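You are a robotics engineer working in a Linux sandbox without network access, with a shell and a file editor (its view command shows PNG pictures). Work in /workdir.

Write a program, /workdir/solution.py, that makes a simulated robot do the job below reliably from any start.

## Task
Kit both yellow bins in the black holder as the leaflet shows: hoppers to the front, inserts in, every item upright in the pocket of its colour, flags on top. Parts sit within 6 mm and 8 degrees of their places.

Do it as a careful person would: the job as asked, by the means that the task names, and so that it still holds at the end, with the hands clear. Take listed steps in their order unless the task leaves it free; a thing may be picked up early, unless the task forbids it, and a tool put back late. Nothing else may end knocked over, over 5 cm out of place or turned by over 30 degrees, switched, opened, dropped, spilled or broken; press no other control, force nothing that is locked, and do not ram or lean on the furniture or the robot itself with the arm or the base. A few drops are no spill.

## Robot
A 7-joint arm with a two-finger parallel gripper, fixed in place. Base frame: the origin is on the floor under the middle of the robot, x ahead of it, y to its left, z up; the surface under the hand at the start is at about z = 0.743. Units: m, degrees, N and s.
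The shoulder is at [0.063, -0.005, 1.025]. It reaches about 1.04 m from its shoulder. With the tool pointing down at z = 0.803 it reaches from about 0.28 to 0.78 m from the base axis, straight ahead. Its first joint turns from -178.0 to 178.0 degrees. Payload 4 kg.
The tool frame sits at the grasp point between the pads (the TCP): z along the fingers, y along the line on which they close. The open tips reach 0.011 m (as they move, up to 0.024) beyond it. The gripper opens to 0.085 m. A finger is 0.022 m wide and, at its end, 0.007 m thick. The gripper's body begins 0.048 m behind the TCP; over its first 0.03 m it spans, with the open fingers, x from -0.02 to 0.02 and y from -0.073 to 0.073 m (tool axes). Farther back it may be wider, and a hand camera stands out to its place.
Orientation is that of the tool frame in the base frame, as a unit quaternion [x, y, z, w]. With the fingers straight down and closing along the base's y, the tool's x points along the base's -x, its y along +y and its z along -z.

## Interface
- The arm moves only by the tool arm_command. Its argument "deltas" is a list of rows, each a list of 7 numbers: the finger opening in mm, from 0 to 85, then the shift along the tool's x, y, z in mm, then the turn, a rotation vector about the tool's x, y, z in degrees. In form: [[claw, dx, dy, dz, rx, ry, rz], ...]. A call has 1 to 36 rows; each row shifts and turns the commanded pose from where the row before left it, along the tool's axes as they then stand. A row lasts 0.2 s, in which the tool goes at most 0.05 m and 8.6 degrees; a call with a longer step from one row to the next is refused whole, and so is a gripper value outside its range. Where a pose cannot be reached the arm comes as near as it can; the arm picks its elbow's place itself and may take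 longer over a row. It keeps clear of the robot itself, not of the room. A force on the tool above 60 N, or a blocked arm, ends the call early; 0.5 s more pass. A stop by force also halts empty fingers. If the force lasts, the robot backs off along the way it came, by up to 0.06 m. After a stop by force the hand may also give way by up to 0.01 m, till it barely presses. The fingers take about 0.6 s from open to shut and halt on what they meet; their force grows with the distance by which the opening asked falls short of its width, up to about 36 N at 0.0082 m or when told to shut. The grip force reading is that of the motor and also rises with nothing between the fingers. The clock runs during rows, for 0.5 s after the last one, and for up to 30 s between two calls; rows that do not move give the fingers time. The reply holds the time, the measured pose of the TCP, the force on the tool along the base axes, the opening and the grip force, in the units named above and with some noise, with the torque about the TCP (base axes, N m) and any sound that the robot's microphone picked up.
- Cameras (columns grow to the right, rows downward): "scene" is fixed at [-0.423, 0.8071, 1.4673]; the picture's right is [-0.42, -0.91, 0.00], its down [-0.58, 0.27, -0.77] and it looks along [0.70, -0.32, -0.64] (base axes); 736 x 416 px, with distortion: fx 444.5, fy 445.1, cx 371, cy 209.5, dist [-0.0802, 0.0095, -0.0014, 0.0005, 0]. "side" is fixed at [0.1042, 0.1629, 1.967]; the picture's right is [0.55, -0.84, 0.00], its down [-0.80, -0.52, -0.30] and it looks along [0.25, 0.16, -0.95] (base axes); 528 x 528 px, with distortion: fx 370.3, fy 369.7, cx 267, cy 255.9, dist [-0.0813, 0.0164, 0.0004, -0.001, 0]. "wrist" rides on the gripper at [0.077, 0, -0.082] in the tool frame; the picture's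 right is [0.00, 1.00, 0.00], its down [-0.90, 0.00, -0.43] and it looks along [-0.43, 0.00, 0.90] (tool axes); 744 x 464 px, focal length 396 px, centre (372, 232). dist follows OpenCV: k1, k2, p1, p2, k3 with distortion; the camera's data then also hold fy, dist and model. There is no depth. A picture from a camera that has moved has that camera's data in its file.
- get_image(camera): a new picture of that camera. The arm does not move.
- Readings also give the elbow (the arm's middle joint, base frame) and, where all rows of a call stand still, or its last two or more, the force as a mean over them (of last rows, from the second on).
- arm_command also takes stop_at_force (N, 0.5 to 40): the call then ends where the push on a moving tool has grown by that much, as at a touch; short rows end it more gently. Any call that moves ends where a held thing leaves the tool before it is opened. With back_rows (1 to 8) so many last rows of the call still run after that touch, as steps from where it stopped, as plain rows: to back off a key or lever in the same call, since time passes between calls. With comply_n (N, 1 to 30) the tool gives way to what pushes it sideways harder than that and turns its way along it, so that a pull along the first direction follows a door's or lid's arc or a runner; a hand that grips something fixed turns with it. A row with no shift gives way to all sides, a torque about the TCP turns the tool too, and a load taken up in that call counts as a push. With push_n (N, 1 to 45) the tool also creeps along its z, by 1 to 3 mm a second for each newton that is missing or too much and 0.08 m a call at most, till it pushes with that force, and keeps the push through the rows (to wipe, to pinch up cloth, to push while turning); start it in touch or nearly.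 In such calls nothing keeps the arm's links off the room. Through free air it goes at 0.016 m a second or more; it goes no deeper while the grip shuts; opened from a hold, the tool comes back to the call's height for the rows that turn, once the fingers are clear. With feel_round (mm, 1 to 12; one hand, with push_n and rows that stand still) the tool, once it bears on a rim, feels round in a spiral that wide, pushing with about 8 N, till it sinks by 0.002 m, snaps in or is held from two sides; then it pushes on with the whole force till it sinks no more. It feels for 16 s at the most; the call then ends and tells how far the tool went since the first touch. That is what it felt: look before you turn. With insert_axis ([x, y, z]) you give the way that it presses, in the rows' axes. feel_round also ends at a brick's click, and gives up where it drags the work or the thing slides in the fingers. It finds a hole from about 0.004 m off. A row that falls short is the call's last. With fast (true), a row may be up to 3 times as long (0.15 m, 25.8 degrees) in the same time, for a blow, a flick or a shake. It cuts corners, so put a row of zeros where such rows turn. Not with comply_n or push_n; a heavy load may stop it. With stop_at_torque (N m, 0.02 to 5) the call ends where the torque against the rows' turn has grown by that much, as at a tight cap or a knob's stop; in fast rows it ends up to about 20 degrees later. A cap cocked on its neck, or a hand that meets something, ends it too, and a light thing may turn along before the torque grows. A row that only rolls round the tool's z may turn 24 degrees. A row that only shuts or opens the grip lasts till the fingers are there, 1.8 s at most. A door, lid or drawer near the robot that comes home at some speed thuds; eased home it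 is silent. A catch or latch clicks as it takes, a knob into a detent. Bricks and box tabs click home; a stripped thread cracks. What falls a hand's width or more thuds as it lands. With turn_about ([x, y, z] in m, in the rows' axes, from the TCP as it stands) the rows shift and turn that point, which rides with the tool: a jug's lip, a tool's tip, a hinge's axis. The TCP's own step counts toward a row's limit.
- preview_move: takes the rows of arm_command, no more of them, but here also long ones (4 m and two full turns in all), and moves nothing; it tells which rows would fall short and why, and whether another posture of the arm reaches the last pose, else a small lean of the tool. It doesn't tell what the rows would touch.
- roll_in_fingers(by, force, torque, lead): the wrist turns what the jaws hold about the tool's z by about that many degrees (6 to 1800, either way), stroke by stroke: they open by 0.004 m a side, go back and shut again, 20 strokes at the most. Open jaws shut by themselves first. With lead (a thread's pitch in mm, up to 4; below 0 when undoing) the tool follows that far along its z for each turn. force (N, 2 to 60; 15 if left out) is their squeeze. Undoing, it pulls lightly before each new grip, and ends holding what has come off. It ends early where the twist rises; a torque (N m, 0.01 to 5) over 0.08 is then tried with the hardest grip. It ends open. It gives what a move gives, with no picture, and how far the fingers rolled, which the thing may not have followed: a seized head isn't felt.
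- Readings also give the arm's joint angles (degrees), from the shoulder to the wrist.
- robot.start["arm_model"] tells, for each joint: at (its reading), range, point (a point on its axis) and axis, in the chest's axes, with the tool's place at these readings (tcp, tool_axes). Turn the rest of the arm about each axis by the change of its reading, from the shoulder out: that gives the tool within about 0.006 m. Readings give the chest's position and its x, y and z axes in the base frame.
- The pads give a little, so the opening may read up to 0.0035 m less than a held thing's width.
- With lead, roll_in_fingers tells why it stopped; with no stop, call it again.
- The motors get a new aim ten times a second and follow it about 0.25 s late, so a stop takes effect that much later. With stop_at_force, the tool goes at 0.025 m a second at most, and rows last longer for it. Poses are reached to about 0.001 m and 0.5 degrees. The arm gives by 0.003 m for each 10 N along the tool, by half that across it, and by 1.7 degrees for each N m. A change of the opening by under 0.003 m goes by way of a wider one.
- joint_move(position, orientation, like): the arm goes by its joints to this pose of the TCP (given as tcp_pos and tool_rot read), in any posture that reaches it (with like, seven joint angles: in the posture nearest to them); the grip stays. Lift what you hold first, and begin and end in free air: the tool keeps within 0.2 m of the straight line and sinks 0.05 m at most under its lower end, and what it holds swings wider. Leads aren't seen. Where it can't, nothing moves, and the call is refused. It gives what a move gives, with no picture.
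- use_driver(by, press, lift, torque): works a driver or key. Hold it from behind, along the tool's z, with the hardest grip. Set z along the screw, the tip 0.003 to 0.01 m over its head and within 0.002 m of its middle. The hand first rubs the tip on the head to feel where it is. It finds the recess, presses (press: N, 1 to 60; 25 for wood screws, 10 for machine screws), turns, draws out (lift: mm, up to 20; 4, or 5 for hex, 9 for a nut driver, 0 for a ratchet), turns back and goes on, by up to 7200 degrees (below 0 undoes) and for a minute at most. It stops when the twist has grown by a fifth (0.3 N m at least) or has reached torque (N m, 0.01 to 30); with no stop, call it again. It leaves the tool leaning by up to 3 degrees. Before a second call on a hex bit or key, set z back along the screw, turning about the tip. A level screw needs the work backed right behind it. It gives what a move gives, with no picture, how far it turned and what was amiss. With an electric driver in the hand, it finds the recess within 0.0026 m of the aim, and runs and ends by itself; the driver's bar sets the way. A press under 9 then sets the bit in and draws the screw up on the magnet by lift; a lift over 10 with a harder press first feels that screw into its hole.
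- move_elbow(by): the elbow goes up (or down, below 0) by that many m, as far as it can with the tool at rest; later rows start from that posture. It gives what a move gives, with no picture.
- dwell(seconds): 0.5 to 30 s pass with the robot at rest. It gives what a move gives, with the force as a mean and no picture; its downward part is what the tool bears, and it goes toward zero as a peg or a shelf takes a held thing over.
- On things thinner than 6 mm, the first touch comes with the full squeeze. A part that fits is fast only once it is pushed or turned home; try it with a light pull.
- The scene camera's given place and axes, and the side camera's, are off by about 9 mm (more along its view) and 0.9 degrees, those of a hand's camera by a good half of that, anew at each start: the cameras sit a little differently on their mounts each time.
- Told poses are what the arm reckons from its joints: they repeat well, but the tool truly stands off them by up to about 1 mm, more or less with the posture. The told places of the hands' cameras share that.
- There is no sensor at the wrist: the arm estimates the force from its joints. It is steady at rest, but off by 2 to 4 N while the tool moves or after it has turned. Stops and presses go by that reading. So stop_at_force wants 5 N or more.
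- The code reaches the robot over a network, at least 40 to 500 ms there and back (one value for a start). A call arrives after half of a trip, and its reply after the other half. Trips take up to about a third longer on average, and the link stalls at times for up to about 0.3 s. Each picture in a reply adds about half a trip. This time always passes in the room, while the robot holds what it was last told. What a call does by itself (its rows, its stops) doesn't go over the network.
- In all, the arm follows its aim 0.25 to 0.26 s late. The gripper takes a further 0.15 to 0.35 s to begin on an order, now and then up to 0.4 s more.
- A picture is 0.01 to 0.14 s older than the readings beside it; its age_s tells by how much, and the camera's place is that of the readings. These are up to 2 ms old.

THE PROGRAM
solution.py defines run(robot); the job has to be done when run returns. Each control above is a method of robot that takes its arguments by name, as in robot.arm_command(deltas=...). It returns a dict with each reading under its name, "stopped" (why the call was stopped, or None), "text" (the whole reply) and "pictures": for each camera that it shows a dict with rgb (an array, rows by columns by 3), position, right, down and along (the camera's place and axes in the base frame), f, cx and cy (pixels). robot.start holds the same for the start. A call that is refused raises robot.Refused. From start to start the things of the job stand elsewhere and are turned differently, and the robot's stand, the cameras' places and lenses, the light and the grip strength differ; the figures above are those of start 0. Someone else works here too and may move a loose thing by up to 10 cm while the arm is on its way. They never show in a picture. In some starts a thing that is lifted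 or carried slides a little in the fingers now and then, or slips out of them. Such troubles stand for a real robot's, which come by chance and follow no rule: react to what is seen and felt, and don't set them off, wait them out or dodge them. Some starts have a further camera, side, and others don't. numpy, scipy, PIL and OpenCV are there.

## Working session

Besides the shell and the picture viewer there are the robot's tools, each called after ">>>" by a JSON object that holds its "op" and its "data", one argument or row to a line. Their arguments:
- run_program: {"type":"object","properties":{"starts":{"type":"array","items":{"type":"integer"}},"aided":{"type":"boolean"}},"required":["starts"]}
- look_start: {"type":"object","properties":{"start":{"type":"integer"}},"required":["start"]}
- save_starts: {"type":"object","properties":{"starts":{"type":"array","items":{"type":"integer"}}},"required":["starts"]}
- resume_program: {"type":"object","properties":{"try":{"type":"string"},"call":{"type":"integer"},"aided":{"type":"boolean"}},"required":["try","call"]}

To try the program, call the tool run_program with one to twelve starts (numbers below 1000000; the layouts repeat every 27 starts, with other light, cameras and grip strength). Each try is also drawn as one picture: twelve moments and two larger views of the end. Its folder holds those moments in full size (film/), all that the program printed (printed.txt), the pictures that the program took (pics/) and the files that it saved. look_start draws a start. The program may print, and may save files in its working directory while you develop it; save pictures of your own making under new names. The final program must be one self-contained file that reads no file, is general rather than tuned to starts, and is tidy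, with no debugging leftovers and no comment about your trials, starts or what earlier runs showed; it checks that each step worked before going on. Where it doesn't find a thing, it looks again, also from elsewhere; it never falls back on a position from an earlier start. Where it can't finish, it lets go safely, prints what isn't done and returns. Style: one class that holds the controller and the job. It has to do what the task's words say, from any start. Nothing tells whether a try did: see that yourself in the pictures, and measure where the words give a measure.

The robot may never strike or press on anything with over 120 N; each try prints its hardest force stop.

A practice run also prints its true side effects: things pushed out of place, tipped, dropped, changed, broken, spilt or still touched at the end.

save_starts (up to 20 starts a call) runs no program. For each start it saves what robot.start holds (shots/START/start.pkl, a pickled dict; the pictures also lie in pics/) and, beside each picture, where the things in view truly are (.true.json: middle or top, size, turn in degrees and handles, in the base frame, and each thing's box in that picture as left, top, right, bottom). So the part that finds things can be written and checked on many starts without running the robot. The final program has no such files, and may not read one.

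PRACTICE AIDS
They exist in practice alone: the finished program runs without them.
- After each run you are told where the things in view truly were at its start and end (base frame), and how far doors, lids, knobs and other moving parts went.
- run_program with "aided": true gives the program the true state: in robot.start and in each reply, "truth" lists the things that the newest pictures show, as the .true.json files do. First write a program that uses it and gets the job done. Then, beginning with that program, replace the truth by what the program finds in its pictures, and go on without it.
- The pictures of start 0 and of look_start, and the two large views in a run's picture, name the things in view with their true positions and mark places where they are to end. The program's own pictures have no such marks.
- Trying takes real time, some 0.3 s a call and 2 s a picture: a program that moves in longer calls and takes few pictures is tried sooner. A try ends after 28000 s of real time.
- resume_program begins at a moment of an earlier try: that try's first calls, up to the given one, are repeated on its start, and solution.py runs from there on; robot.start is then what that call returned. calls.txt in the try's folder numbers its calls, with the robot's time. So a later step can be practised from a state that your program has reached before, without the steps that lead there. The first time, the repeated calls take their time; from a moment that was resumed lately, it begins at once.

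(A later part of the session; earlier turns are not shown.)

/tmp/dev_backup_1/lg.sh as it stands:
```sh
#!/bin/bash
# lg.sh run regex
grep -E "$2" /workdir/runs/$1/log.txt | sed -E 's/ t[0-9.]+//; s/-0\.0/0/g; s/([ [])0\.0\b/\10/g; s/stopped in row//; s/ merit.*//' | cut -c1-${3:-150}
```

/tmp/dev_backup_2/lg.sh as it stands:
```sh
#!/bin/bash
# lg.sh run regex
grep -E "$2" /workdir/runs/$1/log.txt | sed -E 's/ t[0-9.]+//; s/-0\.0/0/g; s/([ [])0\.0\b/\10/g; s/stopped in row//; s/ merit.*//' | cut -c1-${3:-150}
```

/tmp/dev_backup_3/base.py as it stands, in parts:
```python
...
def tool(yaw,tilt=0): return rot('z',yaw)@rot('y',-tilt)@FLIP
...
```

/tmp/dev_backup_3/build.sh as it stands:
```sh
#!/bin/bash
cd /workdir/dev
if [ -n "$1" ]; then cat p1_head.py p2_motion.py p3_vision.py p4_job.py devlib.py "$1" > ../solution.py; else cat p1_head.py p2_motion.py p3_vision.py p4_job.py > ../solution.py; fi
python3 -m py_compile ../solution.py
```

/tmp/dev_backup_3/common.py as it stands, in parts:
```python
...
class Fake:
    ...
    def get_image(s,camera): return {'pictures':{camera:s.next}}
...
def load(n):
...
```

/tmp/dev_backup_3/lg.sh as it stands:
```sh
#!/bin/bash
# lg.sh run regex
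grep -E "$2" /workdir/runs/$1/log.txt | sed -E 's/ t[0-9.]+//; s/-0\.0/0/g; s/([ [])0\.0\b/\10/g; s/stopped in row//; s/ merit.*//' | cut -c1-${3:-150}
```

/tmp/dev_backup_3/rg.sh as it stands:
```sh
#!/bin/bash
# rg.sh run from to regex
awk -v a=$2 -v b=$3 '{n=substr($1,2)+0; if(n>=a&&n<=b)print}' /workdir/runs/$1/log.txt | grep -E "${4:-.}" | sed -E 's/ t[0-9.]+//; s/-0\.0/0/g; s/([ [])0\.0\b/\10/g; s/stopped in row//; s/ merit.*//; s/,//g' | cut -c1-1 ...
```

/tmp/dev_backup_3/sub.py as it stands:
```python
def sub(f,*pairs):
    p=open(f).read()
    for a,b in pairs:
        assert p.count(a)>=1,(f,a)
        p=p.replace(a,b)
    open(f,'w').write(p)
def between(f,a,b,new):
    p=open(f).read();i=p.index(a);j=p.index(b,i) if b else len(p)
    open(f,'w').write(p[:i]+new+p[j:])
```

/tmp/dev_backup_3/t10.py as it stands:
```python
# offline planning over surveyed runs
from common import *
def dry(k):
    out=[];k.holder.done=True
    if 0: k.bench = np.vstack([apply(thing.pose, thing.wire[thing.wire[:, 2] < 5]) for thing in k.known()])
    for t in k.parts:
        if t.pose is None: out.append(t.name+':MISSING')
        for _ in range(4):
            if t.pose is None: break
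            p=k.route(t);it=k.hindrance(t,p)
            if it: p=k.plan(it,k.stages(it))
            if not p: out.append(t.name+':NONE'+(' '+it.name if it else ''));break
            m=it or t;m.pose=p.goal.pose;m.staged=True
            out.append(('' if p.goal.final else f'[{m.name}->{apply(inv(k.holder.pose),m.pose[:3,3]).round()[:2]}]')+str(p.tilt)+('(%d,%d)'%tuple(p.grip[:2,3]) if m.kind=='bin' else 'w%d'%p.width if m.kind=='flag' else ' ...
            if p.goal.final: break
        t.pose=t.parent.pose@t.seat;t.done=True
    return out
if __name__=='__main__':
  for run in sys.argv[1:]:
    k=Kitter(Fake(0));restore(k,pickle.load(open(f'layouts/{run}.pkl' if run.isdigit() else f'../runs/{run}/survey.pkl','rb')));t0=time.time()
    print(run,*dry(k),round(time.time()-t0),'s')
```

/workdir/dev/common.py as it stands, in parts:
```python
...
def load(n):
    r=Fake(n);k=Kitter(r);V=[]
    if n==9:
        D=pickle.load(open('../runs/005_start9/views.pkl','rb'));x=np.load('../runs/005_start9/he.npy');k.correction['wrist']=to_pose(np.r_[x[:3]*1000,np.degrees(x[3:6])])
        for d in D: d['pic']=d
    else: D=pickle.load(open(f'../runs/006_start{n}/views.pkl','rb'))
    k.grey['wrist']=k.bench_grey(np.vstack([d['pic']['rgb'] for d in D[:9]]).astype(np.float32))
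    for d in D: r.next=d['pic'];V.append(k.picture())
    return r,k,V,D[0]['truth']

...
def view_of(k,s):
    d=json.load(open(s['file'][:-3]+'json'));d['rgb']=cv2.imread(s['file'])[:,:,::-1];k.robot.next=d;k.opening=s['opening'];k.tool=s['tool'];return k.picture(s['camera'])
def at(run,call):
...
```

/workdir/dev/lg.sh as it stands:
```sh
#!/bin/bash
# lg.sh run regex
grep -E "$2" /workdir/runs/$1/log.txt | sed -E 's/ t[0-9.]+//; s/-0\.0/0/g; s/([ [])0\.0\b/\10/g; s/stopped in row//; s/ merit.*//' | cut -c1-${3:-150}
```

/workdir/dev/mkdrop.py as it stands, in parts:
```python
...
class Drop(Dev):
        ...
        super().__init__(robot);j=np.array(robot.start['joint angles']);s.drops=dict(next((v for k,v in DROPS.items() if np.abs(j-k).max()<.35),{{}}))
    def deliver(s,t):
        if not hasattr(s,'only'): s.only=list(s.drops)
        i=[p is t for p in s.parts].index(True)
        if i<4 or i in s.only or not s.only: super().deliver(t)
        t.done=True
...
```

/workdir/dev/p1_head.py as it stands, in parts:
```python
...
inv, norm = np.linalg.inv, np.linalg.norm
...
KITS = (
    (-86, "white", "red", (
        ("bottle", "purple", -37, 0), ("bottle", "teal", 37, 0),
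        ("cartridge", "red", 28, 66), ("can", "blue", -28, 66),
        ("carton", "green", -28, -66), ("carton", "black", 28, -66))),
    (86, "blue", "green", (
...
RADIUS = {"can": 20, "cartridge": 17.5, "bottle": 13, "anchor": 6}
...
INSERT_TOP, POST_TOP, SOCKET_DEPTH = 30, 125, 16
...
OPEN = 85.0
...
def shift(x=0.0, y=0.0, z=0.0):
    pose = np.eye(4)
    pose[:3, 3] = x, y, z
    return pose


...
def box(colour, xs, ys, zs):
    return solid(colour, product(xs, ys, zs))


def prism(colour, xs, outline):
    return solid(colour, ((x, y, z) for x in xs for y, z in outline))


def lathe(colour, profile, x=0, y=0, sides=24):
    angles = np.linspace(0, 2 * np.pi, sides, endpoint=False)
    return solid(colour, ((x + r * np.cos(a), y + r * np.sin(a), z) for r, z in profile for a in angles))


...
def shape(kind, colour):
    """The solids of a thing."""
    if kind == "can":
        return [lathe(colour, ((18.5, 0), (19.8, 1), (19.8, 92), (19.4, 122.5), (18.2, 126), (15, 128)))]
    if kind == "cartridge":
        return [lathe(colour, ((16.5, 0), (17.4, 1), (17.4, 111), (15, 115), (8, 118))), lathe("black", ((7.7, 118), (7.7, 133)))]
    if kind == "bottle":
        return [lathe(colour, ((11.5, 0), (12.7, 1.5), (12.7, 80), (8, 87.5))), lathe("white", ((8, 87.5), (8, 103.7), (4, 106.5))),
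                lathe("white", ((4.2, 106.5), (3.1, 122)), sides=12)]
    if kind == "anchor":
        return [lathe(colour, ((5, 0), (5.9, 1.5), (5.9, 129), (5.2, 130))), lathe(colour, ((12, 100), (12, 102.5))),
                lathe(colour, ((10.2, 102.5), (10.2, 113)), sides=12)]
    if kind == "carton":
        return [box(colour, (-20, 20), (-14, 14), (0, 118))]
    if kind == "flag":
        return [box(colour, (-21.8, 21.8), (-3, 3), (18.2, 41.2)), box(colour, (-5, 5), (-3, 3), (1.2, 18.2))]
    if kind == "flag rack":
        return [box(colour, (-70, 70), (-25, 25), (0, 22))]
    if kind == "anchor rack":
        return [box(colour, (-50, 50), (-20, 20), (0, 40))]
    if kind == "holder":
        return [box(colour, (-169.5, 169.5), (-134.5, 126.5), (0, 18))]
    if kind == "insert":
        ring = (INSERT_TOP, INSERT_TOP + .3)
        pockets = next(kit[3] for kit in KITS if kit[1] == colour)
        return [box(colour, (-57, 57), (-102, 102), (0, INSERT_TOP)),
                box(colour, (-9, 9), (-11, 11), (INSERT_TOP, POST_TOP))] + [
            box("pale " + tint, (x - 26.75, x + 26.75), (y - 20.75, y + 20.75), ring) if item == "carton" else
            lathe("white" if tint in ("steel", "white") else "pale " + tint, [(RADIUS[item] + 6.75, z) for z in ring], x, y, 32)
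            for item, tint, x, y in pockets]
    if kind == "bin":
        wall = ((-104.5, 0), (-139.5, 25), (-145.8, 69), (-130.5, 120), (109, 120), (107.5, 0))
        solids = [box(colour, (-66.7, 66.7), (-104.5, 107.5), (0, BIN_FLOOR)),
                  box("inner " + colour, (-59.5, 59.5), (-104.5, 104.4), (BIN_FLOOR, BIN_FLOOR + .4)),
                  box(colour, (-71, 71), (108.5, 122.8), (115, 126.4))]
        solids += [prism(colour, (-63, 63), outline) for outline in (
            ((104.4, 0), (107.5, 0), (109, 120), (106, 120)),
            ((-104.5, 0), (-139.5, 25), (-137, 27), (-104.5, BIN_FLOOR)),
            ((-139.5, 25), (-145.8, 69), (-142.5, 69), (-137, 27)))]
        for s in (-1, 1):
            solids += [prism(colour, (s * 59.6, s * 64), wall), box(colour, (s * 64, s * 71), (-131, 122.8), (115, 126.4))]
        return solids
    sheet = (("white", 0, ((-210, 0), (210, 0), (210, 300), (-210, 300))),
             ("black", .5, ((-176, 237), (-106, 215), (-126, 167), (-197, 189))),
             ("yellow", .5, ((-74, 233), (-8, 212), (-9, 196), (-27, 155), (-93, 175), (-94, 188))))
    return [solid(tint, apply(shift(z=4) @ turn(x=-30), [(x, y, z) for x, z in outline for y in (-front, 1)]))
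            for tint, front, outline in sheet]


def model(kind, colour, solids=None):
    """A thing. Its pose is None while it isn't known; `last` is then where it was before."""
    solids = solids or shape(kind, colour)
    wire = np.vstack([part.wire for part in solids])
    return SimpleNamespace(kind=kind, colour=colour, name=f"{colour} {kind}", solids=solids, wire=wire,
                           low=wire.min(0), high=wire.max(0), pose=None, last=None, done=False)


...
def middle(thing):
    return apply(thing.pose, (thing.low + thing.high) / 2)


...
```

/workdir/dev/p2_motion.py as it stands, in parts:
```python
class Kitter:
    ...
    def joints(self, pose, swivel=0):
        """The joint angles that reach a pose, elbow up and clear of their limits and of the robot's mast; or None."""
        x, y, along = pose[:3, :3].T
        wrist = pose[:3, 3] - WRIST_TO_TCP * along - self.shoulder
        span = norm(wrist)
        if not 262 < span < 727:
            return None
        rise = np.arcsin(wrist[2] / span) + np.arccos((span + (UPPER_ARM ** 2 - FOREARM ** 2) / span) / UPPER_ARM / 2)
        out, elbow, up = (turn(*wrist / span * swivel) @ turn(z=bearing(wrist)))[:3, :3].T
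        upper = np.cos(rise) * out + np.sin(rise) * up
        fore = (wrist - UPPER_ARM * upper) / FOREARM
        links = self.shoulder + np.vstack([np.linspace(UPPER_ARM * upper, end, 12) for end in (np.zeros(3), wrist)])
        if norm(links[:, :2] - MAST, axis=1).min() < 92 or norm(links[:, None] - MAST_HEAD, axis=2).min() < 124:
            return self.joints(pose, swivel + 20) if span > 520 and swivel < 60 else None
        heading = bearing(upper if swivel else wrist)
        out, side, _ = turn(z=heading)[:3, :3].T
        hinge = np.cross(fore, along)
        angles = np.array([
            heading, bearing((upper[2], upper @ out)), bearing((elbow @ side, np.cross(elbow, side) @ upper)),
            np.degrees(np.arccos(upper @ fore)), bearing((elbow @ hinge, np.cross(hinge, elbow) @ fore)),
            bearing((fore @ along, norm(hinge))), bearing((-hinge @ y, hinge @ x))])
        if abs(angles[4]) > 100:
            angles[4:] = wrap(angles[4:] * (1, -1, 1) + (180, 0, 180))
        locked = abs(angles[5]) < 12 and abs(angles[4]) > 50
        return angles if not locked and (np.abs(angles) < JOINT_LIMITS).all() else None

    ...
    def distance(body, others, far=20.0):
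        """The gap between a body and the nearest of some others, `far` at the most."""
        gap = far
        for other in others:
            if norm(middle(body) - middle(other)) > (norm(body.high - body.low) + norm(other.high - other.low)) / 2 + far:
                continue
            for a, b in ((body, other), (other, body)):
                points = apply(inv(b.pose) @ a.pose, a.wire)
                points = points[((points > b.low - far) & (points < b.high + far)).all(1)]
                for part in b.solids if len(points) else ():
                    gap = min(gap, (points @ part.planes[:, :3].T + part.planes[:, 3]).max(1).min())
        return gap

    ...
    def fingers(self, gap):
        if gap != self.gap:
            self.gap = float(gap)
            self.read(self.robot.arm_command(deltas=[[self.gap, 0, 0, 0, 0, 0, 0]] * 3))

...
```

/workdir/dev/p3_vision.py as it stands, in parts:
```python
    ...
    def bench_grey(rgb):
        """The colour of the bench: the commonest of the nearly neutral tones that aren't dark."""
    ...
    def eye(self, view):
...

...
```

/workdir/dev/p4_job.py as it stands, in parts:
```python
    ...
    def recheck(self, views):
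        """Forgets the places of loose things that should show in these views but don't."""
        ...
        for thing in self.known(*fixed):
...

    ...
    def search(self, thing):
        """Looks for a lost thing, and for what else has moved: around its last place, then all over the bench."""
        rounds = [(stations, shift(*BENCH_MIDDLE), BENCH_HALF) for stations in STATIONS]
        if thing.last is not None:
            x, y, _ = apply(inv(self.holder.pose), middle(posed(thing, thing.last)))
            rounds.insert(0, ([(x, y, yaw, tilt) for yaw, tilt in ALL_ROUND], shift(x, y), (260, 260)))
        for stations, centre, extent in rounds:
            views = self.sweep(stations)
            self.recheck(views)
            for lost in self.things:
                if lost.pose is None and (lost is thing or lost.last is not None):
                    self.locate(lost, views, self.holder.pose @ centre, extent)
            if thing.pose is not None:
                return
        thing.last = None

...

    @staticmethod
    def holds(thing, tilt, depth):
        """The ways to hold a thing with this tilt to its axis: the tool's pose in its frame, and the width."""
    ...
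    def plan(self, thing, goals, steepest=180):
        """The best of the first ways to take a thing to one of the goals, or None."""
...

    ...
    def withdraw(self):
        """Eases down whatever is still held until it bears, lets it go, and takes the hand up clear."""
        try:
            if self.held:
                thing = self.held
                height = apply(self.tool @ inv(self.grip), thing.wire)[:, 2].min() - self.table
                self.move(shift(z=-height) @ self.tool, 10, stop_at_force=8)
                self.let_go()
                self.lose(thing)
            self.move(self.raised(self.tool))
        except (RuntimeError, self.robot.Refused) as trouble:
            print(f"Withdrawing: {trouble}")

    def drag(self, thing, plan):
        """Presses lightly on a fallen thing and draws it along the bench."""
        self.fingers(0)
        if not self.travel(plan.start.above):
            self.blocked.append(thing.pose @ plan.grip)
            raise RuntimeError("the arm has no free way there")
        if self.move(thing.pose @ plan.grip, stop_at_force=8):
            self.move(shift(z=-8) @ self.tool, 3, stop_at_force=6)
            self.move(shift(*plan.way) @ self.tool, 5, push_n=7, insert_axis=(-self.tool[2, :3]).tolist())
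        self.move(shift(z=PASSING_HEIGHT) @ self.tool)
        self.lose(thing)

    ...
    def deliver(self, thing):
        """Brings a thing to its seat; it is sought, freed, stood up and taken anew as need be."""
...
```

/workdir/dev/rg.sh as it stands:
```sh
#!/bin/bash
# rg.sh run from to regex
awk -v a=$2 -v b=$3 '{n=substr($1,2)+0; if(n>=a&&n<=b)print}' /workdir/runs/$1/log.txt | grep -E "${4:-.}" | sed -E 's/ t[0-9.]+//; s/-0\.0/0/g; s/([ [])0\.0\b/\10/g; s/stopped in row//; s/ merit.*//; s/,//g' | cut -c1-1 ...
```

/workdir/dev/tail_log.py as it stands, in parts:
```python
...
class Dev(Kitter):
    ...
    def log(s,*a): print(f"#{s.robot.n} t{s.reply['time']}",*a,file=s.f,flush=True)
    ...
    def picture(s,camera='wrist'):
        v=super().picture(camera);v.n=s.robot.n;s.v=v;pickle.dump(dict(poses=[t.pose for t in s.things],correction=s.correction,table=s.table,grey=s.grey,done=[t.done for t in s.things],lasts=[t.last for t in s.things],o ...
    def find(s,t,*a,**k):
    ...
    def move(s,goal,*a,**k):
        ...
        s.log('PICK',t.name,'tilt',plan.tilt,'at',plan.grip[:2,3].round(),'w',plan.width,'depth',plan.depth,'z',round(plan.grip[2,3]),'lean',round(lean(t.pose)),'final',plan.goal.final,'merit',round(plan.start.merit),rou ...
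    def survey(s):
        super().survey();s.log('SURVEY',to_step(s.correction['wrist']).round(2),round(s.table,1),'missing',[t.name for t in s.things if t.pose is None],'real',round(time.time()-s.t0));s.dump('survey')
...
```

```bash
cd /workdir/dev && cp -r /workdir/dev /tmp/dev_backup_4 && python3 - <<'E'
import pickle
K=set()
for n in range(40):
    d=pickle.load(open(f'../shots/{n}/start.pkl','rb'))['pictures']['wrist'];K.add((tuple(sorted(d)),d['rgb'].shape));print(round(d['f']),end=' ')
print(K)
E
grep -n "camera\b\|correction\|\.grey" p*.py tail_log.py common.py devlib.py t15.py t12.py | cut -c1-170; awk 'length>120{print FILENAME":"FNR": "length}' p[1-4]*.py
```

```text
396 396 396 396 396 396 396 396 396 396 396 396 396 396 396 396 396 396 396 396 396 396 396 396 396 396 396 396 396 396 396 396 396 396 396 396 396 396 396 396 {(('age_s', 'along', 'cx', 'cy', 'down', 'f', 'position', 'rgb', 'right'), (464, 744, 3))}
p1_head.py:4:the wrist camera's pictures, to measure how they sit in the hand and to plan free moves.
p1_head.py:145:    """The tool pointing down, its camera on the side `yaw`, the fingers swung by `tilt` that way."""
p1_head.py:187:    """The two pads, then the rest of the fingers, the gripper's body, the wrist and the camera."""
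p2_motion.py:14:        self.correction = {camera: np.eye(4) for camera in robot.start["pictures"]}
p2_motion.py:15:        self.grey = {}
p3_vision.py:4:    def picture(self, camera="wrist"):
p3_vision.py:5:        """A new view: a picture, white-balanced and free of distortion, with its camera and the hand."""
p3_vision.py:6:        data = self.robot.get_image(camera=camera)["pictures"][camera]
p3_vision.py:11:        if camera not in self.grey:
p3_vision.py:12:            self.grey[camera] = self.bench_grey(rgb)
p3_vision.py:15:        hand = self.hand(told @ inv(self.mount) if camera == "wrist" else self.tool, self.opening)
p3_vision.py:16:        rgb = cv2.GaussianBlur(rgb / self.grey[camera], (0, 0), .6)
p3_vision.py:17:        return SimpleNamespace(camera=camera, told=told, lens=lens, rgb=rgb, hand=hand, maps={})
p3_vision.py:60:        return view.told @ self.correction[view.camera]
p3_vision.py:64:        """Where points, given in the camera's frame, show in the picture."""
p3_vision.py:162:    def misfit(self, match, pose, correction=np.eye(4)):
p3_vision.py:163:        seen = apply(inv(self.eye(match.view) @ correction) @ pose, match.points)
p3_vision.py:196:        """Fits the wrist camera's mount, the bench's height and the places of things on it, all together."""
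p3_vision.py:213:            self.correction["wrist"] = self.correction["wrist"] @ to_pose(step[:6])
p4_job.py:4:        """Aims the wrist camera at a point, as nearly as asked. Returns the view in a list, or an empty one."""
p4_job.py:47:        """Finds everything on the bench, and with it how the wrist camera sits on its mount."""
tail_log.py:18:    def dump(s,name): pickle.dump(dict(poses=[t.pose for t in s.things],correction=s.correction,table=s.table,grey=s.grey,done=[t.done for t in s.things],l
tail_log.py:19:    def picture(s,camera='wrist'):
tail_log.py:20:        v=super().picture(camera);v.n=s.robot.n;s.v=v;pickle.dump(dict(poses=[t.pose for t in s.things],correction=s.correction,table=s.table,grey=s.grey,d
tail_log.py:47:        super().survey();s.log('SURVEY',to_step(s.correction['wrist']).round(2),round(s.table,1),'missing',[t.name for t in s.things if t.pose is None],'re
common.py:7:    def get_image(s,camera): return {'pictures':{camera:s.next}}
common.py:16:        D=pickle.load(open('../runs/005_start9/views.pkl','rb'));x=np.load('../runs/005_start9/he.npy');k.correction['wrist']=to_pose(np.r_[x[:3]*1000,np.deg
common.py:19:    k.grey['wrist']=k.bench_grey(np.vstack([d['pic']['rgb'] for d in D[:9]]).astype(np.float32))
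common.py:34:    k.correction=dict(s['correction']);k.table=s['table'];k.grey=dict(s['grey'])
common.py:39:    d=json.load(open(s['file'][:-3]+'json'));d['rgb']=cv2.imread(s['file'])[:,:,::-1];k.robot.next=d;k.opening=s['opening'];k.tool=s['tool'];return k.picture
p1_head.py:208: 130
p1_head.py:210: 132
p1_head.py:231: 128
p1_head.py:243: 123
p2_motion.py:101: 122
```

```bash
cd /workdir/dev && python3 - <<'E'
from sub import *
between('p3_vision.py','    def picture(self','    @staticmethod\n    def bench_grey','''    def picture(self):
        """A new view: the wrist camera's picture, white-balanced, with the camera's told pose and the hand."""
        data = self.robot.get_image(camera="wrist")["pictures"]["wrist"]
        lens = np.array([[data["f"], 0, data["cx"]], [0, data.get("fy", data["f"]), data["cy"]], [0, 0, 1]])
        rgb = np.asarray(data["rgb"], np.float32)
        if self.grey is None:
            self.grey = self.bench_grey(rgb)
        told = shift(*np.multiply(data["position"], 1000))
        told[:3, :3] = Rotation.from_matrix(np.transpose([data["right"], data["down"], data["along"]])).as_matrix()
        return SimpleNamespace(told=told, lens=lens, rgb=cv2.GaussianBlur(rgb / self.grey, (0, 0), .6), maps={},
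                               hand=self.hand(told @ inv(self.mount), self.opening))

''')
sub('p3_vision.py',('view.told @ self.correction[view.camera]','view.told @ self.correction'),
 ('self.correction["wrist"] = self.correction["wrist"] @','self.correction = self.correction @'))
sub('p2_motion.py',('{camera: np.eye(4) for camera in robot.start["pictures"]}','np.eye(4)'),('self.grey = {}','self.grey = None'),
('''            if norm(middle(body) - middle(other)) > (norm(body.high - body.low) + norm(other.high - other.low)) / 2 + far:
''','''            if norm(middle(body) - middle(other)) > body.radius + other.radius + far:
'''),('.min() < 92 or','.min() < 110 or'))
sub('p1_head.py',('''    return SimpleNamespace(kind=kind, colour=colour, name=f"{colour} {kind}", solids=solids, wire=wire,
                           low=wire.min(0), high=wire.max(0), pose=None, last=None, done=False)''',
'''    return SimpleNamespace(kind=kind, colour=colour, name=f"{colour} {kind}", solids=solids, wire=wire,
                           low=wire.min(0), high=wire.max(0), radius=norm(np.ptp(wire, axis=0)) / 2,
                           pose=None, last=None, done=False)'''),
('''(15, 115), (8, 118))), lathe("black", ((7.7, 118), (7.7, 133)))]''','''(15, 115), (8, 118))),
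                lathe("black", ((7.7, 118), (7.7, 133)))]'''),
('''(8, 87.5))), lathe("white", ((8, 87.5), (8, 103.7), (4, 106.5))),''','''(8, 87.5))),
                lathe("white", ((8, 87.5), (8, 103.7), (4, 106.5))),'''),
('''        return [box(colour, (-57, 57), (-102, 102), (0, INSERT_TOP)),
                box(colour, (-9, 9), (-11, 11), (INSERT_TOP, POST_TOP))] + [
            box("pale " + tint, (x - 26.75, x + 26.75), (y - 20.75, y + 20.75), ring) if item == "carton" else
            lathe("white" if tint in ("steel", "white") else "pale " + tint, [(RADIUS[item] + 6.75, z) for z in ring], x, y, 32)
            for item, tint, x, y in pockets]
''','''        solids = [box(colour, (-57, 57), (-102, 102), (0, INSERT_TOP)),
                  box(colour, (-9, 9), (-11, 11), (INSERT_TOP, POST_TOP))]
        for item, tint, x, y in next(kit[3] for kit in KITS if kit[1] == colour):
            tint = "white" if tint in ("steel", "white") else "pale " + tint
            solids.append(box(tint, (x - 26.75, x + 26.75), (y - 20.75, y + 20.75), ring) if item == "carton" else
                          lathe(tint, [(RADIUS[item] + 6.75, z) for z in ring], x, y, 32))
        return solids
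'''),
('''        pockets = next(kit[3] for kit in KITS if kit[1] == colour)
''',''),
('''            solids += [prism(colour, (s * 59.6, s * 64), wall), box(''','''            solids += [prism(colour, (s * 59.6, s * 64), wall),
                       box('''))
sub('p4_job.py',('''            self.recheck(views)
            for lost in self.things:
''','''            self.recheck(views)
            for lost in self.things if views else ():
'''),
('''            self.move(shift(z=-8) @ self.tool, 3, stop_at_force=6)
            self.move(shift(*plan.way) @ self.tool, 5, push_n=7, insert_axis=(-self.tool[2, :3]).tolist())
''','''            self.move(shift(z=-14) @ self.tool, 2, stop_at_force=6)
            if self.reply["stopped"]:
                self.move(shift(*plan.way) @ self.tool, 5, push_n=7, insert_axis=(-self.tool[2, :3]).tolist())
'''),
('''        except (RuntimeError, self.robot.Refused) as trouble:
            print(f"Stopping: {trouble}")''','''        except Exception as trouble:
            print(f"Stopping: {trouble}")'''))
sub('p2_motion.py',('''        if gap != self.gap:
            self.gap = float(gap)''','''        if gap != self.gap:
            self.gap = min(float(gap), OPEN)'''))
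sub('tail_log.py',("def picture(s,camera='wrist'):","def picture(s):"),("super().picture(camera)","super().picture()"),(",camera=camera)",")"),("s.correction['wrist']","s.correction"),
("    def survey(s):","""    def deliver(s,t):
        try: super().deliver(t)
        except Exception: s.log(traceback.format_exc());raise
    def survey(s):"""))
sub('common.py',("k.correction['wrist']=","k.correction="),("k.grey['wrist']=","k.grey="),
("k.correction=dict(s['correction']);k.table=s['table'];k.grey=dict(s['grey'])","w=lambda x:x.get('wrist') if isinstance(x,dict) else x;k.correction=w(s['correction']);k.table=s['table'];k.grey=w(s['grey'])"),("k.picture(s['camera'])","k.picture()"))
E
./build.sh tail_log.py
(python3 t10.py 0 1 2 3 4 5 6 7 8 9 10 11 12 13 > /tmp/a2.txt &  python3 t10.py 14 15 16 17 18 19 20 21 22 23 24 25 26 > /tmp/b2.txt; wait); diff <(cat /tmp/a.txt /tmp/b.txt | sed 's/ [0-9]* s$//') <(cat /tmp/a2.txt /tmp/b2.txt| sed 's/ [0-9]* s$//')
```

```text
5c5
< 4 [black carton->[-50. 200.]]0 0(65,-12) 0(-65,-12) 0 0 0 0 0 0 0 0 0 0 0 0 0 0 10w6 20w6
---
> 4 [black carton->[-50. 200.]]0 0(65,-12) 0(-65,-12) 0 0 0 10 0 0 0 0 0 0 0 0 0 0 10w6 20w6
7c7
< 6 20(65,-113) [red cartridge->[ 70. 190.]]0 0(65,-12) 0 0 0 0 0 0 [green carton->[385.  40.]]0 0 45 0 0 0 0 0 0 10w6 20w6
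---
> 6 45(65,56) [red cartridge->[ 70. 190.]]0 0(65,-12) 0 0 0 0 0 0 [green carton->[385.  40.]]0 0 45 0 0 0 0 0 0 10w6 20w6
20c20
< 19 20(65,-11) 0(-65,-12) 0 0 0 0 0 30 0 0 0 0 0 30 0 0 0w6 10w6
---
> 19 20(65,-11) 0(-65,-12) 0 0 0 10 0 30 0 0 0 0 0 30 0 0 0w6 10w6
```

```bash
cd /workdir/dev && sed -i 's/.min() < 110 or/.min() < 101 or/' p2_motion.py && python3 t10.py 6 && ./build.sh tail_log.py
```

```text
6 20(65,-113) [red cartridge->[ 70. 190.]]0 0(65,-12) 0 0 0 0 0 0 [green carton->[385.  40.]]0 0 45 0 0 0 0 0 0 10w6 20w6 28 s
```

>>> {"op": "run_program", "data": {
  "starts": [29,38,14,16,19,20],
  "aided": true
}}

```text
start 29: the program ran to its end; ended at 680 s after 262 calls; force stops 0; side effects: none; picture: runs/020_start29/film.png
truly, at the start (base frame, m): pocket insert middle [0.309, 0.467, 0.802], turned 45.0 degrees; kit bin middle [0.097, 0.611, 0.803], turned 122.0 degrees; chain spray can middle [0.64, 0.385, 0.804], turned -109.0 degrees; grease cartridge middle [0.577, 0.314, 0.806], turned 100.0 degrees; threadlocker bottle middle [0.663, -0.143, 0.801], turned -60.0 degrees; oil bottle middle [0.197, 0.331, 0.801], turned -44.0 degrees; sensor carton middle [0.629, -0.005, 0.799], turned -48.0 degrees; fuse carton middle [0.301, 0.31, 0.799], turned -170.0 degrees; kit flag middle [0.447, 0.56, 0.767], turned -23.0 degrees; pocket insert middle [0.736, 0.028, 0.802], turned 40.0 degrees; kit bin middle [0.878, -0.171, 0.803], turned 151.0 degrees; safety pin carton middle [0.718, -0.13, 0.799], turned -43.0 degrees; shim carton middle [0.264, 0.377, 0.799], turned 54.0 degrees; floor anchor middle [0.563, -0.038, 0.811], turned -54.0 degrees; floor anchor middle [0.599, -0.086, 0.811], turned -51.0 degrees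; resin cartridge middle [0.233, 0.252, 0.806], turned 10.0 degrees
truly, at the end (base frame, m): pocket insert middle [0.425, 0.262, 0.812], turned -45.0 degrees; kit bin middle [0.417, 0.255, 0.809], turned 135.0 degrees; chain spray can middle [0.451, 0.328, 0.818], turned -179.0 degrees; grease cartridge middle [0.493, 0.289, 0.82], turned 25.0 degrees; threadlocker bottle middle [0.399, 0.287, 0.815], turned -104.0 degrees; oil bottle middle [0.451, 0.235, 0.815], turned -147.0 degrees; sensor carton middle [0.36, 0.234, 0.813], turned -45.0 degrees; fuse carton middle [0.4, 0.195, 0.813], turned 135.0 degrees; kit flag middle [0.425, 0.262, 0.88], turned -45.0 degrees; pocket insert middle [0.736, 0.028, 0.802], turned 40.0 degrees; kit bin middle [0.958, -0.136, 0.803], turned 151.0 degrees; safety pin carton middle [0.718, -0.13, 0.799], turned -43.0 degrees; shim carton middle [0.264, 0.377, 0.799], turned 54.0 degrees; floor anchor middle [0.563, -0.038, 0.811], turned -54.0 degrees; floor anchor middle [0.599, -0.086, 0.811], turned -51.0 degrees; resin cartridge middle [0.233, 0.252, 0.806], turned 10.0 degrees
yellow bin: not where it was
yellow bin: no way to take it
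yellow bin: no way to take it
yellow bin: no way to take it
Not done: yellow bin, blue insert, steel anchor, steel anchor, white cartridge, orange can, brown carton, pink carton, green flag

start 38: the program ran to its end; ended at 992 s after 428 calls; force stops 0; side effects: none; picture: runs/020_start38/film.png
truly, at the start (base frame, m): pocket insert middle [0.303, 0.501, 0.802], turned 48.0 degrees; kit bin middle [0.116, 0.611, 0.803], turned 130.0 degrees; chain spray can middle [0.58, 0.586, 0.804], turned -87.0 degrees; grease cartridge middle [0.513, 0.022, 0.806], turned 160.0 degrees; threadlocker bottle middle [0.68, -0.111, 0.801], turned -29.0 degrees; oil bottle middle [0.275, 0.381, 0.801], turned -78.0 degrees; sensor carton middle [0.688, 0.027, 0.799], turned -20.0 degrees; fuse carton middle [0.349, 0.698, 0.799], turned -55.0 degrees; kit flag middle [0.497, 0.526, 0.767], turned -35.0 degrees; pocket insert middle [0.774, 0.082, 0.802], turned 47.0 degrees; kit bin middle [1.002, -0.054, 0.803], turned 120.0 degrees; safety pin carton middle [0.761, -0.105, 0.799], turned -65.0 degrees; shim carton middle [0.564, 0.472, 0.799], turned 84.0 degrees; floor anchor middle [0.616, -0.009, 0.811], turned -47.0 degrees; floor anchor middle [0.658, -0.052, 0.811], turned -44.0 degrees; resin cartridge middle [0.199, 0.412, 0.806], turned 74.0 degrees
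truly, at the end (base frame, m): pocket insert middle [0.463, 0.301, 0.812], turned -45.0 degrees; kit bin middle [0.454, 0.292, 0.809], turned 135.0 degrees; chain spray can middle [0.491, 0.367, 0.818], turned 174.0 degrees; grease cartridge middle [0.531, 0.328, 0.82], turned 100.0 degrees; threadlocker bottle middle [0.438, 0.327, 0.815], turned -54.0 degrees; oil bottle middle [0.49, 0.275, 0.815], turned 177.0 degrees; sensor carton middle [0.398, 0.275, 0.813], turned -45.0 degrees; fuse carton middle [0.437, 0.235, 0.813], turned 135.0 degrees; kit flag middle [0.464, 0.301, 0.88], turned -45.0 degrees; pocket insert middle [0.585, 0.179, 0.812], turned -45.0 degrees; kit bin middle [0.575, 0.171, 0.809], turned 135.0 degrees; safety pin carton middle [0.612, 0.245, 0.813], turned -45.0 degrees; shim carton middle [0.653, 0.206, 0.813], turned -45.0 degrees; floor anchor middle [0.559, 0.205, 0.819], turned -93.0 degrees; floor anchor middle [0.611, 0.152, 0.819], turned -85.0 degrees; resin cartridge middle [0.519, 0.153, 0.82], turned -43.0 degrees
Both kits are complete.

start 14: the program ran to its end; ended at 782 s after 391 calls; force stops 0; side effects: none; picture: runs/020_start14/film.png
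truly, at the start (base frame, m): pocket insert middle [0.296, 0.551, 0.802], turned 42.0 degrees; kit bin middle [0.093, 0.642, 0.803], turned 141.0 degrees; chain spray can middle [0.285, 0.373, 0.804], turned 64.0 degrees; grease cartridge middle [0.602, 0.063, 0.806], turned 144.0 degrees; threadlocker bottle middle [0.653, -0.073, 0.801], turned -51.0 degrees; oil bottle middle [0.246, 0.448, 0.801], turned -18.0 degrees; sensor carton middle [0.746, 0.263, 0.799], turned -118.0 degrees; fuse carton middle [0.397, 0.642, 0.799], turned 36.0 degrees; kit flag middle [0.488, 0.526, 0.767], turned -38.0 degrees; pocket insert middle [0.762, 0.089, 0.802], turned 44.0 degrees; kit bin middle [0.863, -0.142, 0.803], turned 137.0 degrees; safety pin carton middle [0.733, -0.081, 0.799], turned 28.0 degrees; shim carton middle [0.174, 0.482, 0.799], turned 156.0 degrees; floor anchor middle [0.562, 0.018, 0.811], turned -51.0 degrees; floor anchor middle [0.601, -0.028, 0.811], turned -48.0 degrees; resin cartridge middle [0.601, 0.421, 0.806], turned -65.0 degrees
truly, at the end (base frame, m): pocket insert middle [0.427, 0.335, 0.812], turned -45.0 degrees; kit bin middle [0.418, 0.326, 0.809], turned 135.0 degrees; chain spray can middle [0.455, 0.401, 0.818], turned 111.0 degrees; grease cartridge middle [0.494, 0.362, 0.82], turned 90.0 degrees; threadlocker bottle middle [0.402, 0.36, 0.815], turned 87.0 degrees; oil bottle middle [0.453, 0.308, 0.815], turned -121.0 degrees; sensor carton middle [0.362, 0.308, 0.813], turned -45.0 degrees; fuse carton middle [0.401, 0.268, 0.813], turned -45.0 degrees; kit flag middle [0.428, 0.334, 0.88], turned -45.0 degrees; pocket insert middle [0.548, 0.213, 0.812], turned -45.0 degrees; kit bin middle [0.539, 0.204, 0.809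], turned 135.0 degrees; safety pin carton middle [0.575, 0.278, 0.813], turned -45.0 degrees; shim carton middle [0.614, 0.24, 0.813], turned -44.0 degrees; floor anchor middle [0.575, 0.187, 0.819], turned -91.0 degrees; floor anchor middle [0.522, 0.239, 0.819], turned -87.0 degrees; resin cartridge middle [0.481, 0.186, 0.82], turned -151.0 degrees
Both kits are complete.

start 16: the program ran to its end; ended at 866 s after 438 calls; force stops 0; side effects: none; picture: runs/020_start16/film.png
truly, at the start (base frame, m): pocket insert middle [0.281, 0.55, 0.802], turned 46.0 degrees; kit bin middle [0.077, 0.719, 0.803], turned 154.0 degrees; chain spray can middle [0.519, 0.532, 0.804], turned 143.0 degrees; grease cartridge middle [0.711, 0.29, 0.806], turned 154.0 degrees; threadlocker bottle middle [0.596, -0.015, 0.801], turned -35.0 degrees; oil bottle middle [0.192, 0.508, 0.801], turned -44.0 degrees; sensor carton middle [0.596, 0.086, 0.799], turned -59.0 degrees; fuse carton middle [0.43, 0.588, 0.799], turned -135.0 degrees; kit flag middle [0.366, 0.625, 0.767], turned -56.0 degrees; pocket insert middle [0.706, 0.13, 0.802], turned 49.0 degrees; kit bin middle [0.848, -0.032, 0.803], turned 136.0 degrees; safety pin carton middle [0.679, -0.01, 0.799], turned -124.0 degrees; shim carton middle [0.088, 0.491, 0.799], turned 168.0 degrees; floor anchor middle [0.511, 0.062, 0.811], turned -38.0 degrees; floor anchor middle [0.559, 0.026, 0.811], turned -35.0 degrees; resin cartridge middle [0.499, 0.46, 0.806], turned 0.0 degrees
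truly, at the end (base frame, m): pocket insert middle [0.39, 0.371, 0.812], turned -45.0 degrees; kit bin middle [0.382, 0.362, 0.809], turned 135.0 degrees; chain spray can middle [0.416, 0.438, 0.818], turned -126.0 degrees; grease cartridge middle [0.456, 0.399, 0.82], turned -93.0 degrees; threadlocker bottle middle [0.363, 0.397, 0.815], turned 109.0 degrees; oil bottle middle [0.415, 0.345, 0.815], turned 168.0 degrees; sensor carton middle [0.323, 0.345, 0.813], turned 135.0 degrees; fuse carton middle [0.362, 0.304, 0.813], turned 135.0 degrees; kit flag middle [0.39, 0.371, 0.88], turned -45.0 degrees; pocket insert middle [0.511, 0.248, 0.812], turned -45.0 degrees; kit bin middle [0.503, 0.24, 0.809], turned 135.0 degrees; safety pin carton middle [0.538, 0.314, 0.813], turned 135.0 degrees; shim carton middle [0.577, 0.274, 0.813], turned -45.0 degrees; floor anchor middle [0.485, 0.274, 0.819], turned -82.0 degrees; floor anchor middle [0.538, 0.222, 0.819], turned -73.0 degrees; resin cartridge middle [0.445, 0.221, 0.82], turned -100.0 degrees
Both kits are complete.

start 19: the program ran to its end; ended at 4811 s after 1909 calls; force stops 0; side effects: none; picture: runs/020_start19/film.png
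truly, at the start (base frame, m): pocket insert middle [0.167, 0.609, 0.802], turned 45.0 degrees; kit bin middle [-0.009, 0.796, 0.803], turned 118.0 degrees; chain spray can middle [0.247, 0.818, 0.804], turned 142.0 degrees; grease cartridge middle [0.493, 0.156, 0.806], turned 43.0 degrees; threadlocker bottle middle [0.486, 0.021, 0.801], turned -67.0 degrees; oil bottle middle [0.024, 0.494, 0.801], turned -15.0 degrees; sensor carton middle [0.585, 0.02, 0.799], turned 65.0 degrees; fuse carton middle [0.125, 0.485, 0.799], turned 166.0 degrees; kit flag middle [0.304, 0.655, 0.767], turned -44.0 degrees; pocket insert middle [0.607, 0.177, 0.802], turned 43.0 degrees; kit bin middle [0.761, -0.032, 0.803], turned 150.0 degrees; safety pin carton middle [0.545, 0.067, 0.799], turned -67.0 degrees; shim carton middle [0.075, 0.408, 0.799], turned 128.0 degrees; floor anchor middle [0.395, 0.1, 0.811], turned -50.0 degrees; floor anchor middle [0.435, 0.055, 0.811], turned -47.0 degrees; resin cartridge middle [0.161, 0.427, 0.806], turned -138.0 degrees
truly, at the end (base frame, m): pocket insert middle [0.167, 0.609, 0.802], turned 45.0 degrees; kit bin middle [-0.009, 0.796, 0.803], turned 118.0 degrees; chain spray can middle [0.247, 0.818, 0.804], turned 142.0 degrees; grease cartridge middle [0.493, 0.156, 0.806], turned 43.0 degrees; threadlocker bottle middle [0.486, 0.021, 0.801], turned -67.0 degrees; oil bottle middle [0.024, 0.494, 0.801], turned -15.0 degrees; sensor carton middle [0.585, 0.02, 0.799], turned 65.0 degrees; fuse carton middle [0.125, 0.485, 0.799], turned 166.0 degrees; kit flag middle [0.304, 0.655, 0.767], turned -44.0 degrees; pocket insert middle [0.607, 0.177, 0.802], turned 43.0 degrees; kit bin middle [0.73, -0.066, 0.803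], turned 148.0 degrees; safety pin carton middle [0.545, 0.067, 0.799], turned -67.0 degrees; shim carton middle [0.075, 0.408, 0.799], turned 128.0 degrees; floor anchor middle [0.395, 0.1, 0.811], turned -50.0 degrees; floor anchor middle [0.435, 0.055, 0.811], turned -47.0 degrees; resin cartridge middle [0.161, 0.427, 0.806], turned -138.0 degrees
yellow bin: not where it was
yellow bin: slipped out of the fingers
yellow bin: it couldn't be set down there
yellow bin: it couldn't be set down there
yellow bin: it couldn't be set down there
yellow bin: it couldn't be set down there
yellow bin: slipped out of the fingers
yellow bin: not where it was
yellow bin: it couldn't be set down there
yellow bin: not to be seen
yellow bin: it couldn't be set down there
yellow bin: it couldn't be set down there
yellow bin: it couldn't be set down there
yellow bin: it couldn't be set down there
yellow bin: it couldn't be set down there
yellow bin: it couldn't be set down there
yellow bin: it couldn't be set down there
yellow bin: it couldn't be set down there
yellow bin: it couldn't be set down there
yellow bin: not to be seen
yellow bin: it couldn't be set down there
yellow bin: it couldn't be set down there
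yellow bin: it couldn't be set down there
yellow bin: it couldn't be set down there
yellow bin: it couldn't be set down there
yellow bin: it couldn't be set down there
yellow bin: it couldn't be set down there
yellow bin: it couldn't be set down there
yellow bin: it couldn't be set down there
yellow bin: not to be seen
Not done: yellow bin, yellow bin, white insert, blue insert, purple bottle, teal bottle, red cartridge, blue can, green carton, black carton, steel anchor, steel anchor, white cartridge, orange can, brown carton, pink carton, red flag, green flag

start 20: the program ran to its end; ended at 1458 s after 568 calls; force stops 0; side effects: none; picture: runs/020_start20/film.png
truly, at the start (base frame, m): pocket insert middle [0.273, 0.502, 0.802], turned 45.0 degrees; kit bin middle [0.121, 0.669, 0.803], turned 133.0 degrees; chain spray can middle [0.281, 0.339, 0.804], turned 16.0 degrees; grease cartridge middle [0.561, 0.058, 0.806], turned -49.0 degrees; threadlocker bottle middle [0.63, -0.133, 0.801], turned -58.0 degrees; oil bottle middle [0.165, 0.321, 0.801], turned -42.0 degrees; sensor carton middle [0.706, 0.273, 0.799], turned 67.0 degrees; fuse carton middle [0.36, 0.675, 0.799], turned -165.0 degrees; kit flag middle [0.392, 0.54, 0.767], turned -42.0 degrees; pocket insert middle [0.732, 0.055, 0.802], turned 42.0 degrees; kit bin middle [0.876, -0.121, 0.803], turned -39.0 degrees; safety pin carton middle [0.649, -0.059, 0.799], turned 110.0 degrees; shim carton middle [0.2, 0.429, 0.799], turned 113.0 degrees; floor anchor middle [0.523, -0.006, 0.811], turned -40.0 degrees; floor anchor middle [0.569, -0.043, 0.811], turned -37.0 degrees; resin cartridge middle [0.275, 0.185, 0.806], turned 153.0 degrees
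truly, at the end (base frame, m): pocket insert middle [0.392, 0.296, 0.812], turned -45.0 degrees; kit bin middle [0.383, 0.291, 0.809], turned 135.0 degrees; chain spray can middle [0.418, 0.363, 0.818], turned 17.0 degrees; grease cartridge middle [0.459, 0.323, 0.82], turned -63.0 degrees; threadlocker bottle middle [0.366, 0.322, 0.815], turned 92.0 degrees; oil bottle middle [0.418, 0.27, 0.815], turned -156.0 degrees; sensor carton middle [0.327, 0.269, 0.813], turned 135.0 degrees; fuse carton middle [0.366, 0.229, 0.813], turned 136.0 degrees; kit flag middle [0.392, 0.296, 0.88], turned 135.0 degrees; pocket insert middle [0.512, 0.175, 0.812], turned -45.0 degrees; kit bin middle [0.502, 0.168, 0.809], turned 135.0 degrees; safety pin carton middle [0.539, 0.241, 0.813], turned 135.0 degrees; shim carton middle [0.579, 0.201, 0.813], turned -45.0 degrees; floor anchor middle [0.538, 0.148, 0.819], turned -77.0 degrees; floor anchor middle [0.485, 0.2, 0.819], turned -82.0 degrees; resin cartridge middle [0.446, 0.147, 0.82], turned 75.0 degrees
yellow bin: not where it was
teal bottle: not to be seen
teal bottle: not to be seen
Not done: teal bottle
```

```bash
cd /workdir/dev; ./lg.sh 020_start19 'SURVEY'; ./rg.sh 020_start19 24 110 | grep -v find | cut -c1-170 | head -90
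```

```text
#65 SURVEY [  1.74   2.52 -11.74  -0.72  -0.34  -0.28] 740.5 missing ['white leaflet', 'wood flag rack', 'yellow bin', 'white insert', 'teal bottle', 
#28 fingers 85.0 85.1 0.1 
#28 REFUSED joint_move [76.0 -35.0 -1.0 113.0 7.0 108.0 -130.0] [69.0 -13.0 0 119.0 23.0 107.0 -144.0] it found no way there; nothing m
#28 REFUSED joint_move [76.0 -35.0 -1.0 113.0 7.0 108.0 -130.0] [73.0 -24.0 0 116.0 15.0 108.0 -137.0] it found no way there; nothing m
#29 REFUSED joint_move [75.0 -15.0 1.0 104.0 11.0 101.0 -138.0] [69.0 -13.0 0 119.0 23.0 107.0 -144.0] it found no way there; nothing m
#30 REFUSED joint_move [72.0 -2.0 0 91.0 7.0 93.0 -141.0] [69.0 -13.0 0 119.0 23.0 107.0 -144.0] it found no way there; nothing moved
#31 REFUSED joint_move [70.0 5.0 0 78.0 0 85.0 -142.0] [69.0 -13.0 0 119.0 23.0 107.0 -144.0] it found no way there; nothing moved
#33 REFUSED joint_move [66.0 -7.0 -3.0 105.0 15.0 100.0 -143.0] [69.0 -13.0 0 119.0 23.0 107.0 -144.0] it found no way there; nothing m
#35 REFUSED joint_move [65.0 -6.0 -4.0 103.0 14.0 98.0 -143.0] [69.0 -13.0 0 119.0 23.0 107.0 -144.0] it found no way there; nothing mo
#37 REFUSED joint_move [63.0 -1.0 -5.0 92.0 8.0 92.0 -143.0] [69.0 -13.0 0 119.0 23.0 107.0 -144.0] it found no way there; nothing move
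#39 REFUSED joint_move [62.0 5.0 -5.0 78.0 1.0 85.0 -144.0] [69.0 -13.0 0 119.0 23.0 107.0 -144.0] it found no way there; nothing moved
#43 REFUSED joint_move [64.0 -9.0 -4.0 110.0 19.0 102.0 -143.0] [69.0 -13.0 0 119.0 23.0 107.0 -144.0] it found no way there; nothing m
#47 REFUSED joint_move [63.0 -7.0 -5.0 105.0 16.0 99.0 -143.0] [69.0 -13.0 0 119.0 23.0 107.0 -144.0] it found no way there; nothing mo
#51 REFUSED joint_move [62.0 -2.0 -6.0 93.0 9.0 93.0 -143.0] [69.0 -13.0 0 119.0 23.0 107.0 -144.0] it found no way there; nothing move
#55 REFUSED joint_move [61.0 5.0 -7.0 78.0 1.0 85.0 -144.0] [69.0 -13.0 0 119.0 23.0 107.0 -144.0] it found no way there; nothing moved
#65 SURVEY [  1.74   2.52 -11.74  -0.72  -0.34  -0.28] 740.5 missing ['white leaflet' 'wood flag rack' 'yellow bin' 'white insert' 'tea
#65 PICK yellow bin tilt 10 at [-66. -12.] w 11 depth 0 z 120 lean 0 final True
#66 fingers 29 29.2 0 
#68 fit confirm yellow bin 0.14 moved [4.4 -2.3 0 0 0 0.1] err [77.2 19.9 0.7 89.7 0 0]
#68 LOSE confirm yellow bin [73.0 17.2 0.7 89.6 0 0]
#68 SAY yellow bin: not where it was
#69 move withdraw True  [0.1 0.5 -0.2 -0.1 0 -0.1] F [-1.9 -0.8 -0.3] 29.2
#70 fingers 85.0 84.9 0.1 
#78 fit locate yellow bin 0.02 moved [-2.3 -1.8 0 0 0 0.4] err [73.4 14.4 0.7 90.0 0 0]
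#78 PICK yellow bin tilt 0 at [-66. -12.] w 11 depth 0 z 119 lean 0 final True
#79 fingers 29 28.8 0 
#81 fit confirm yellow bin 0.84 moved [-0.1 0.4 0 0 0 0] err [0.4 -0.2 0.7 -0.3 0 0]
#82 move pick True  [-0.7 -0.7 0.5 0 -0.5 0] F [-1.6 -1.0 1.7] 28.8
#83 fit confirm yellow bin 0.81 moved [-0.2 -0.3 0 0 0 0] err [0 -0.3 0.7 -0.3 0 0]
#84 move pick True  [0.3 0.1 -0.1 0.1 0.1 0.1] F [0 0.5 -0.8] 28.8
#85 fit confirm yellow bin 0.73 moved [0.5 0 0 0 0 0] err [0.4 -0.6 0.7 -0.2 0 0]
#86 fingers 1 11.3 27.9 
#87 LOSE read yellow bin [-0.4 0.6 50.4 -0.3 1.4 0]
#88 SLIP yellow bin  6: the held thing left the tool; the commanded pose is now the measured one tool [705.   1. 911.] []
#88 SAY yellow bin: slipped out of the fingers
#89 move withdraw True  [-0.1 0.2 -0.1 0 0 0] F [0.2 0.5 -1.0] 0
#90 fingers 85.0 84.9 0 
#98 fit locate yellow bin 0.07 moved [0.7 -3.2 0 0 0 -0.7] err [1.4 -12.4 50.4 2.0 1.4 0]
#98 PICK yellow bin tilt 0 at [-66. -12.] w 11 depth 0 z 119 lean 0 final True
#99 fingers 29 29.2 0 
#101 fit confirm yellow bin 0.83 moved [0 0.5 0 0 0 0] err [0.6 -0.3 0.7 0 0 0]
#102 move pick True  [-0.1 -0.4 0.2 0.1 0.1 0.1] F [-0.4 -0.5 -1.3] 29.2
#103 fit confirm yellow bin 0.8 moved [0.2 0 0 0 0 0] err [0.8 -0.3 0.7 -0.1 0 0]
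#104 move pick True  [0.7 -0.3 -0.1 0.1 0.1 0.1] F [0.6 0.6 -0.2] 29.2
#105 fit confirm yellow bin 0.71 moved [-0.4 -0.3 0 0 0 0] err [0.3 -0.4 0.7 0 0 0]
#106 fingers 1 11.3 28.0 
#107 move pick True  [-0.4 -0.1 -0.5 0.3 -0.3 -0.4] F [1.4 1.3 -1.3] 11.3
#108 move pick True  [-0.7 0 -0.5 -0.2 -0.1 0.1] F [1.0 -0.5 -2.3] 11.3
#110 aim yellow bin 0.69 moved [0.2 0.3 0.4 0.2 -0.2 0.1] err [-0.1 -0.5 0 0.4 1.8 2.0]
```

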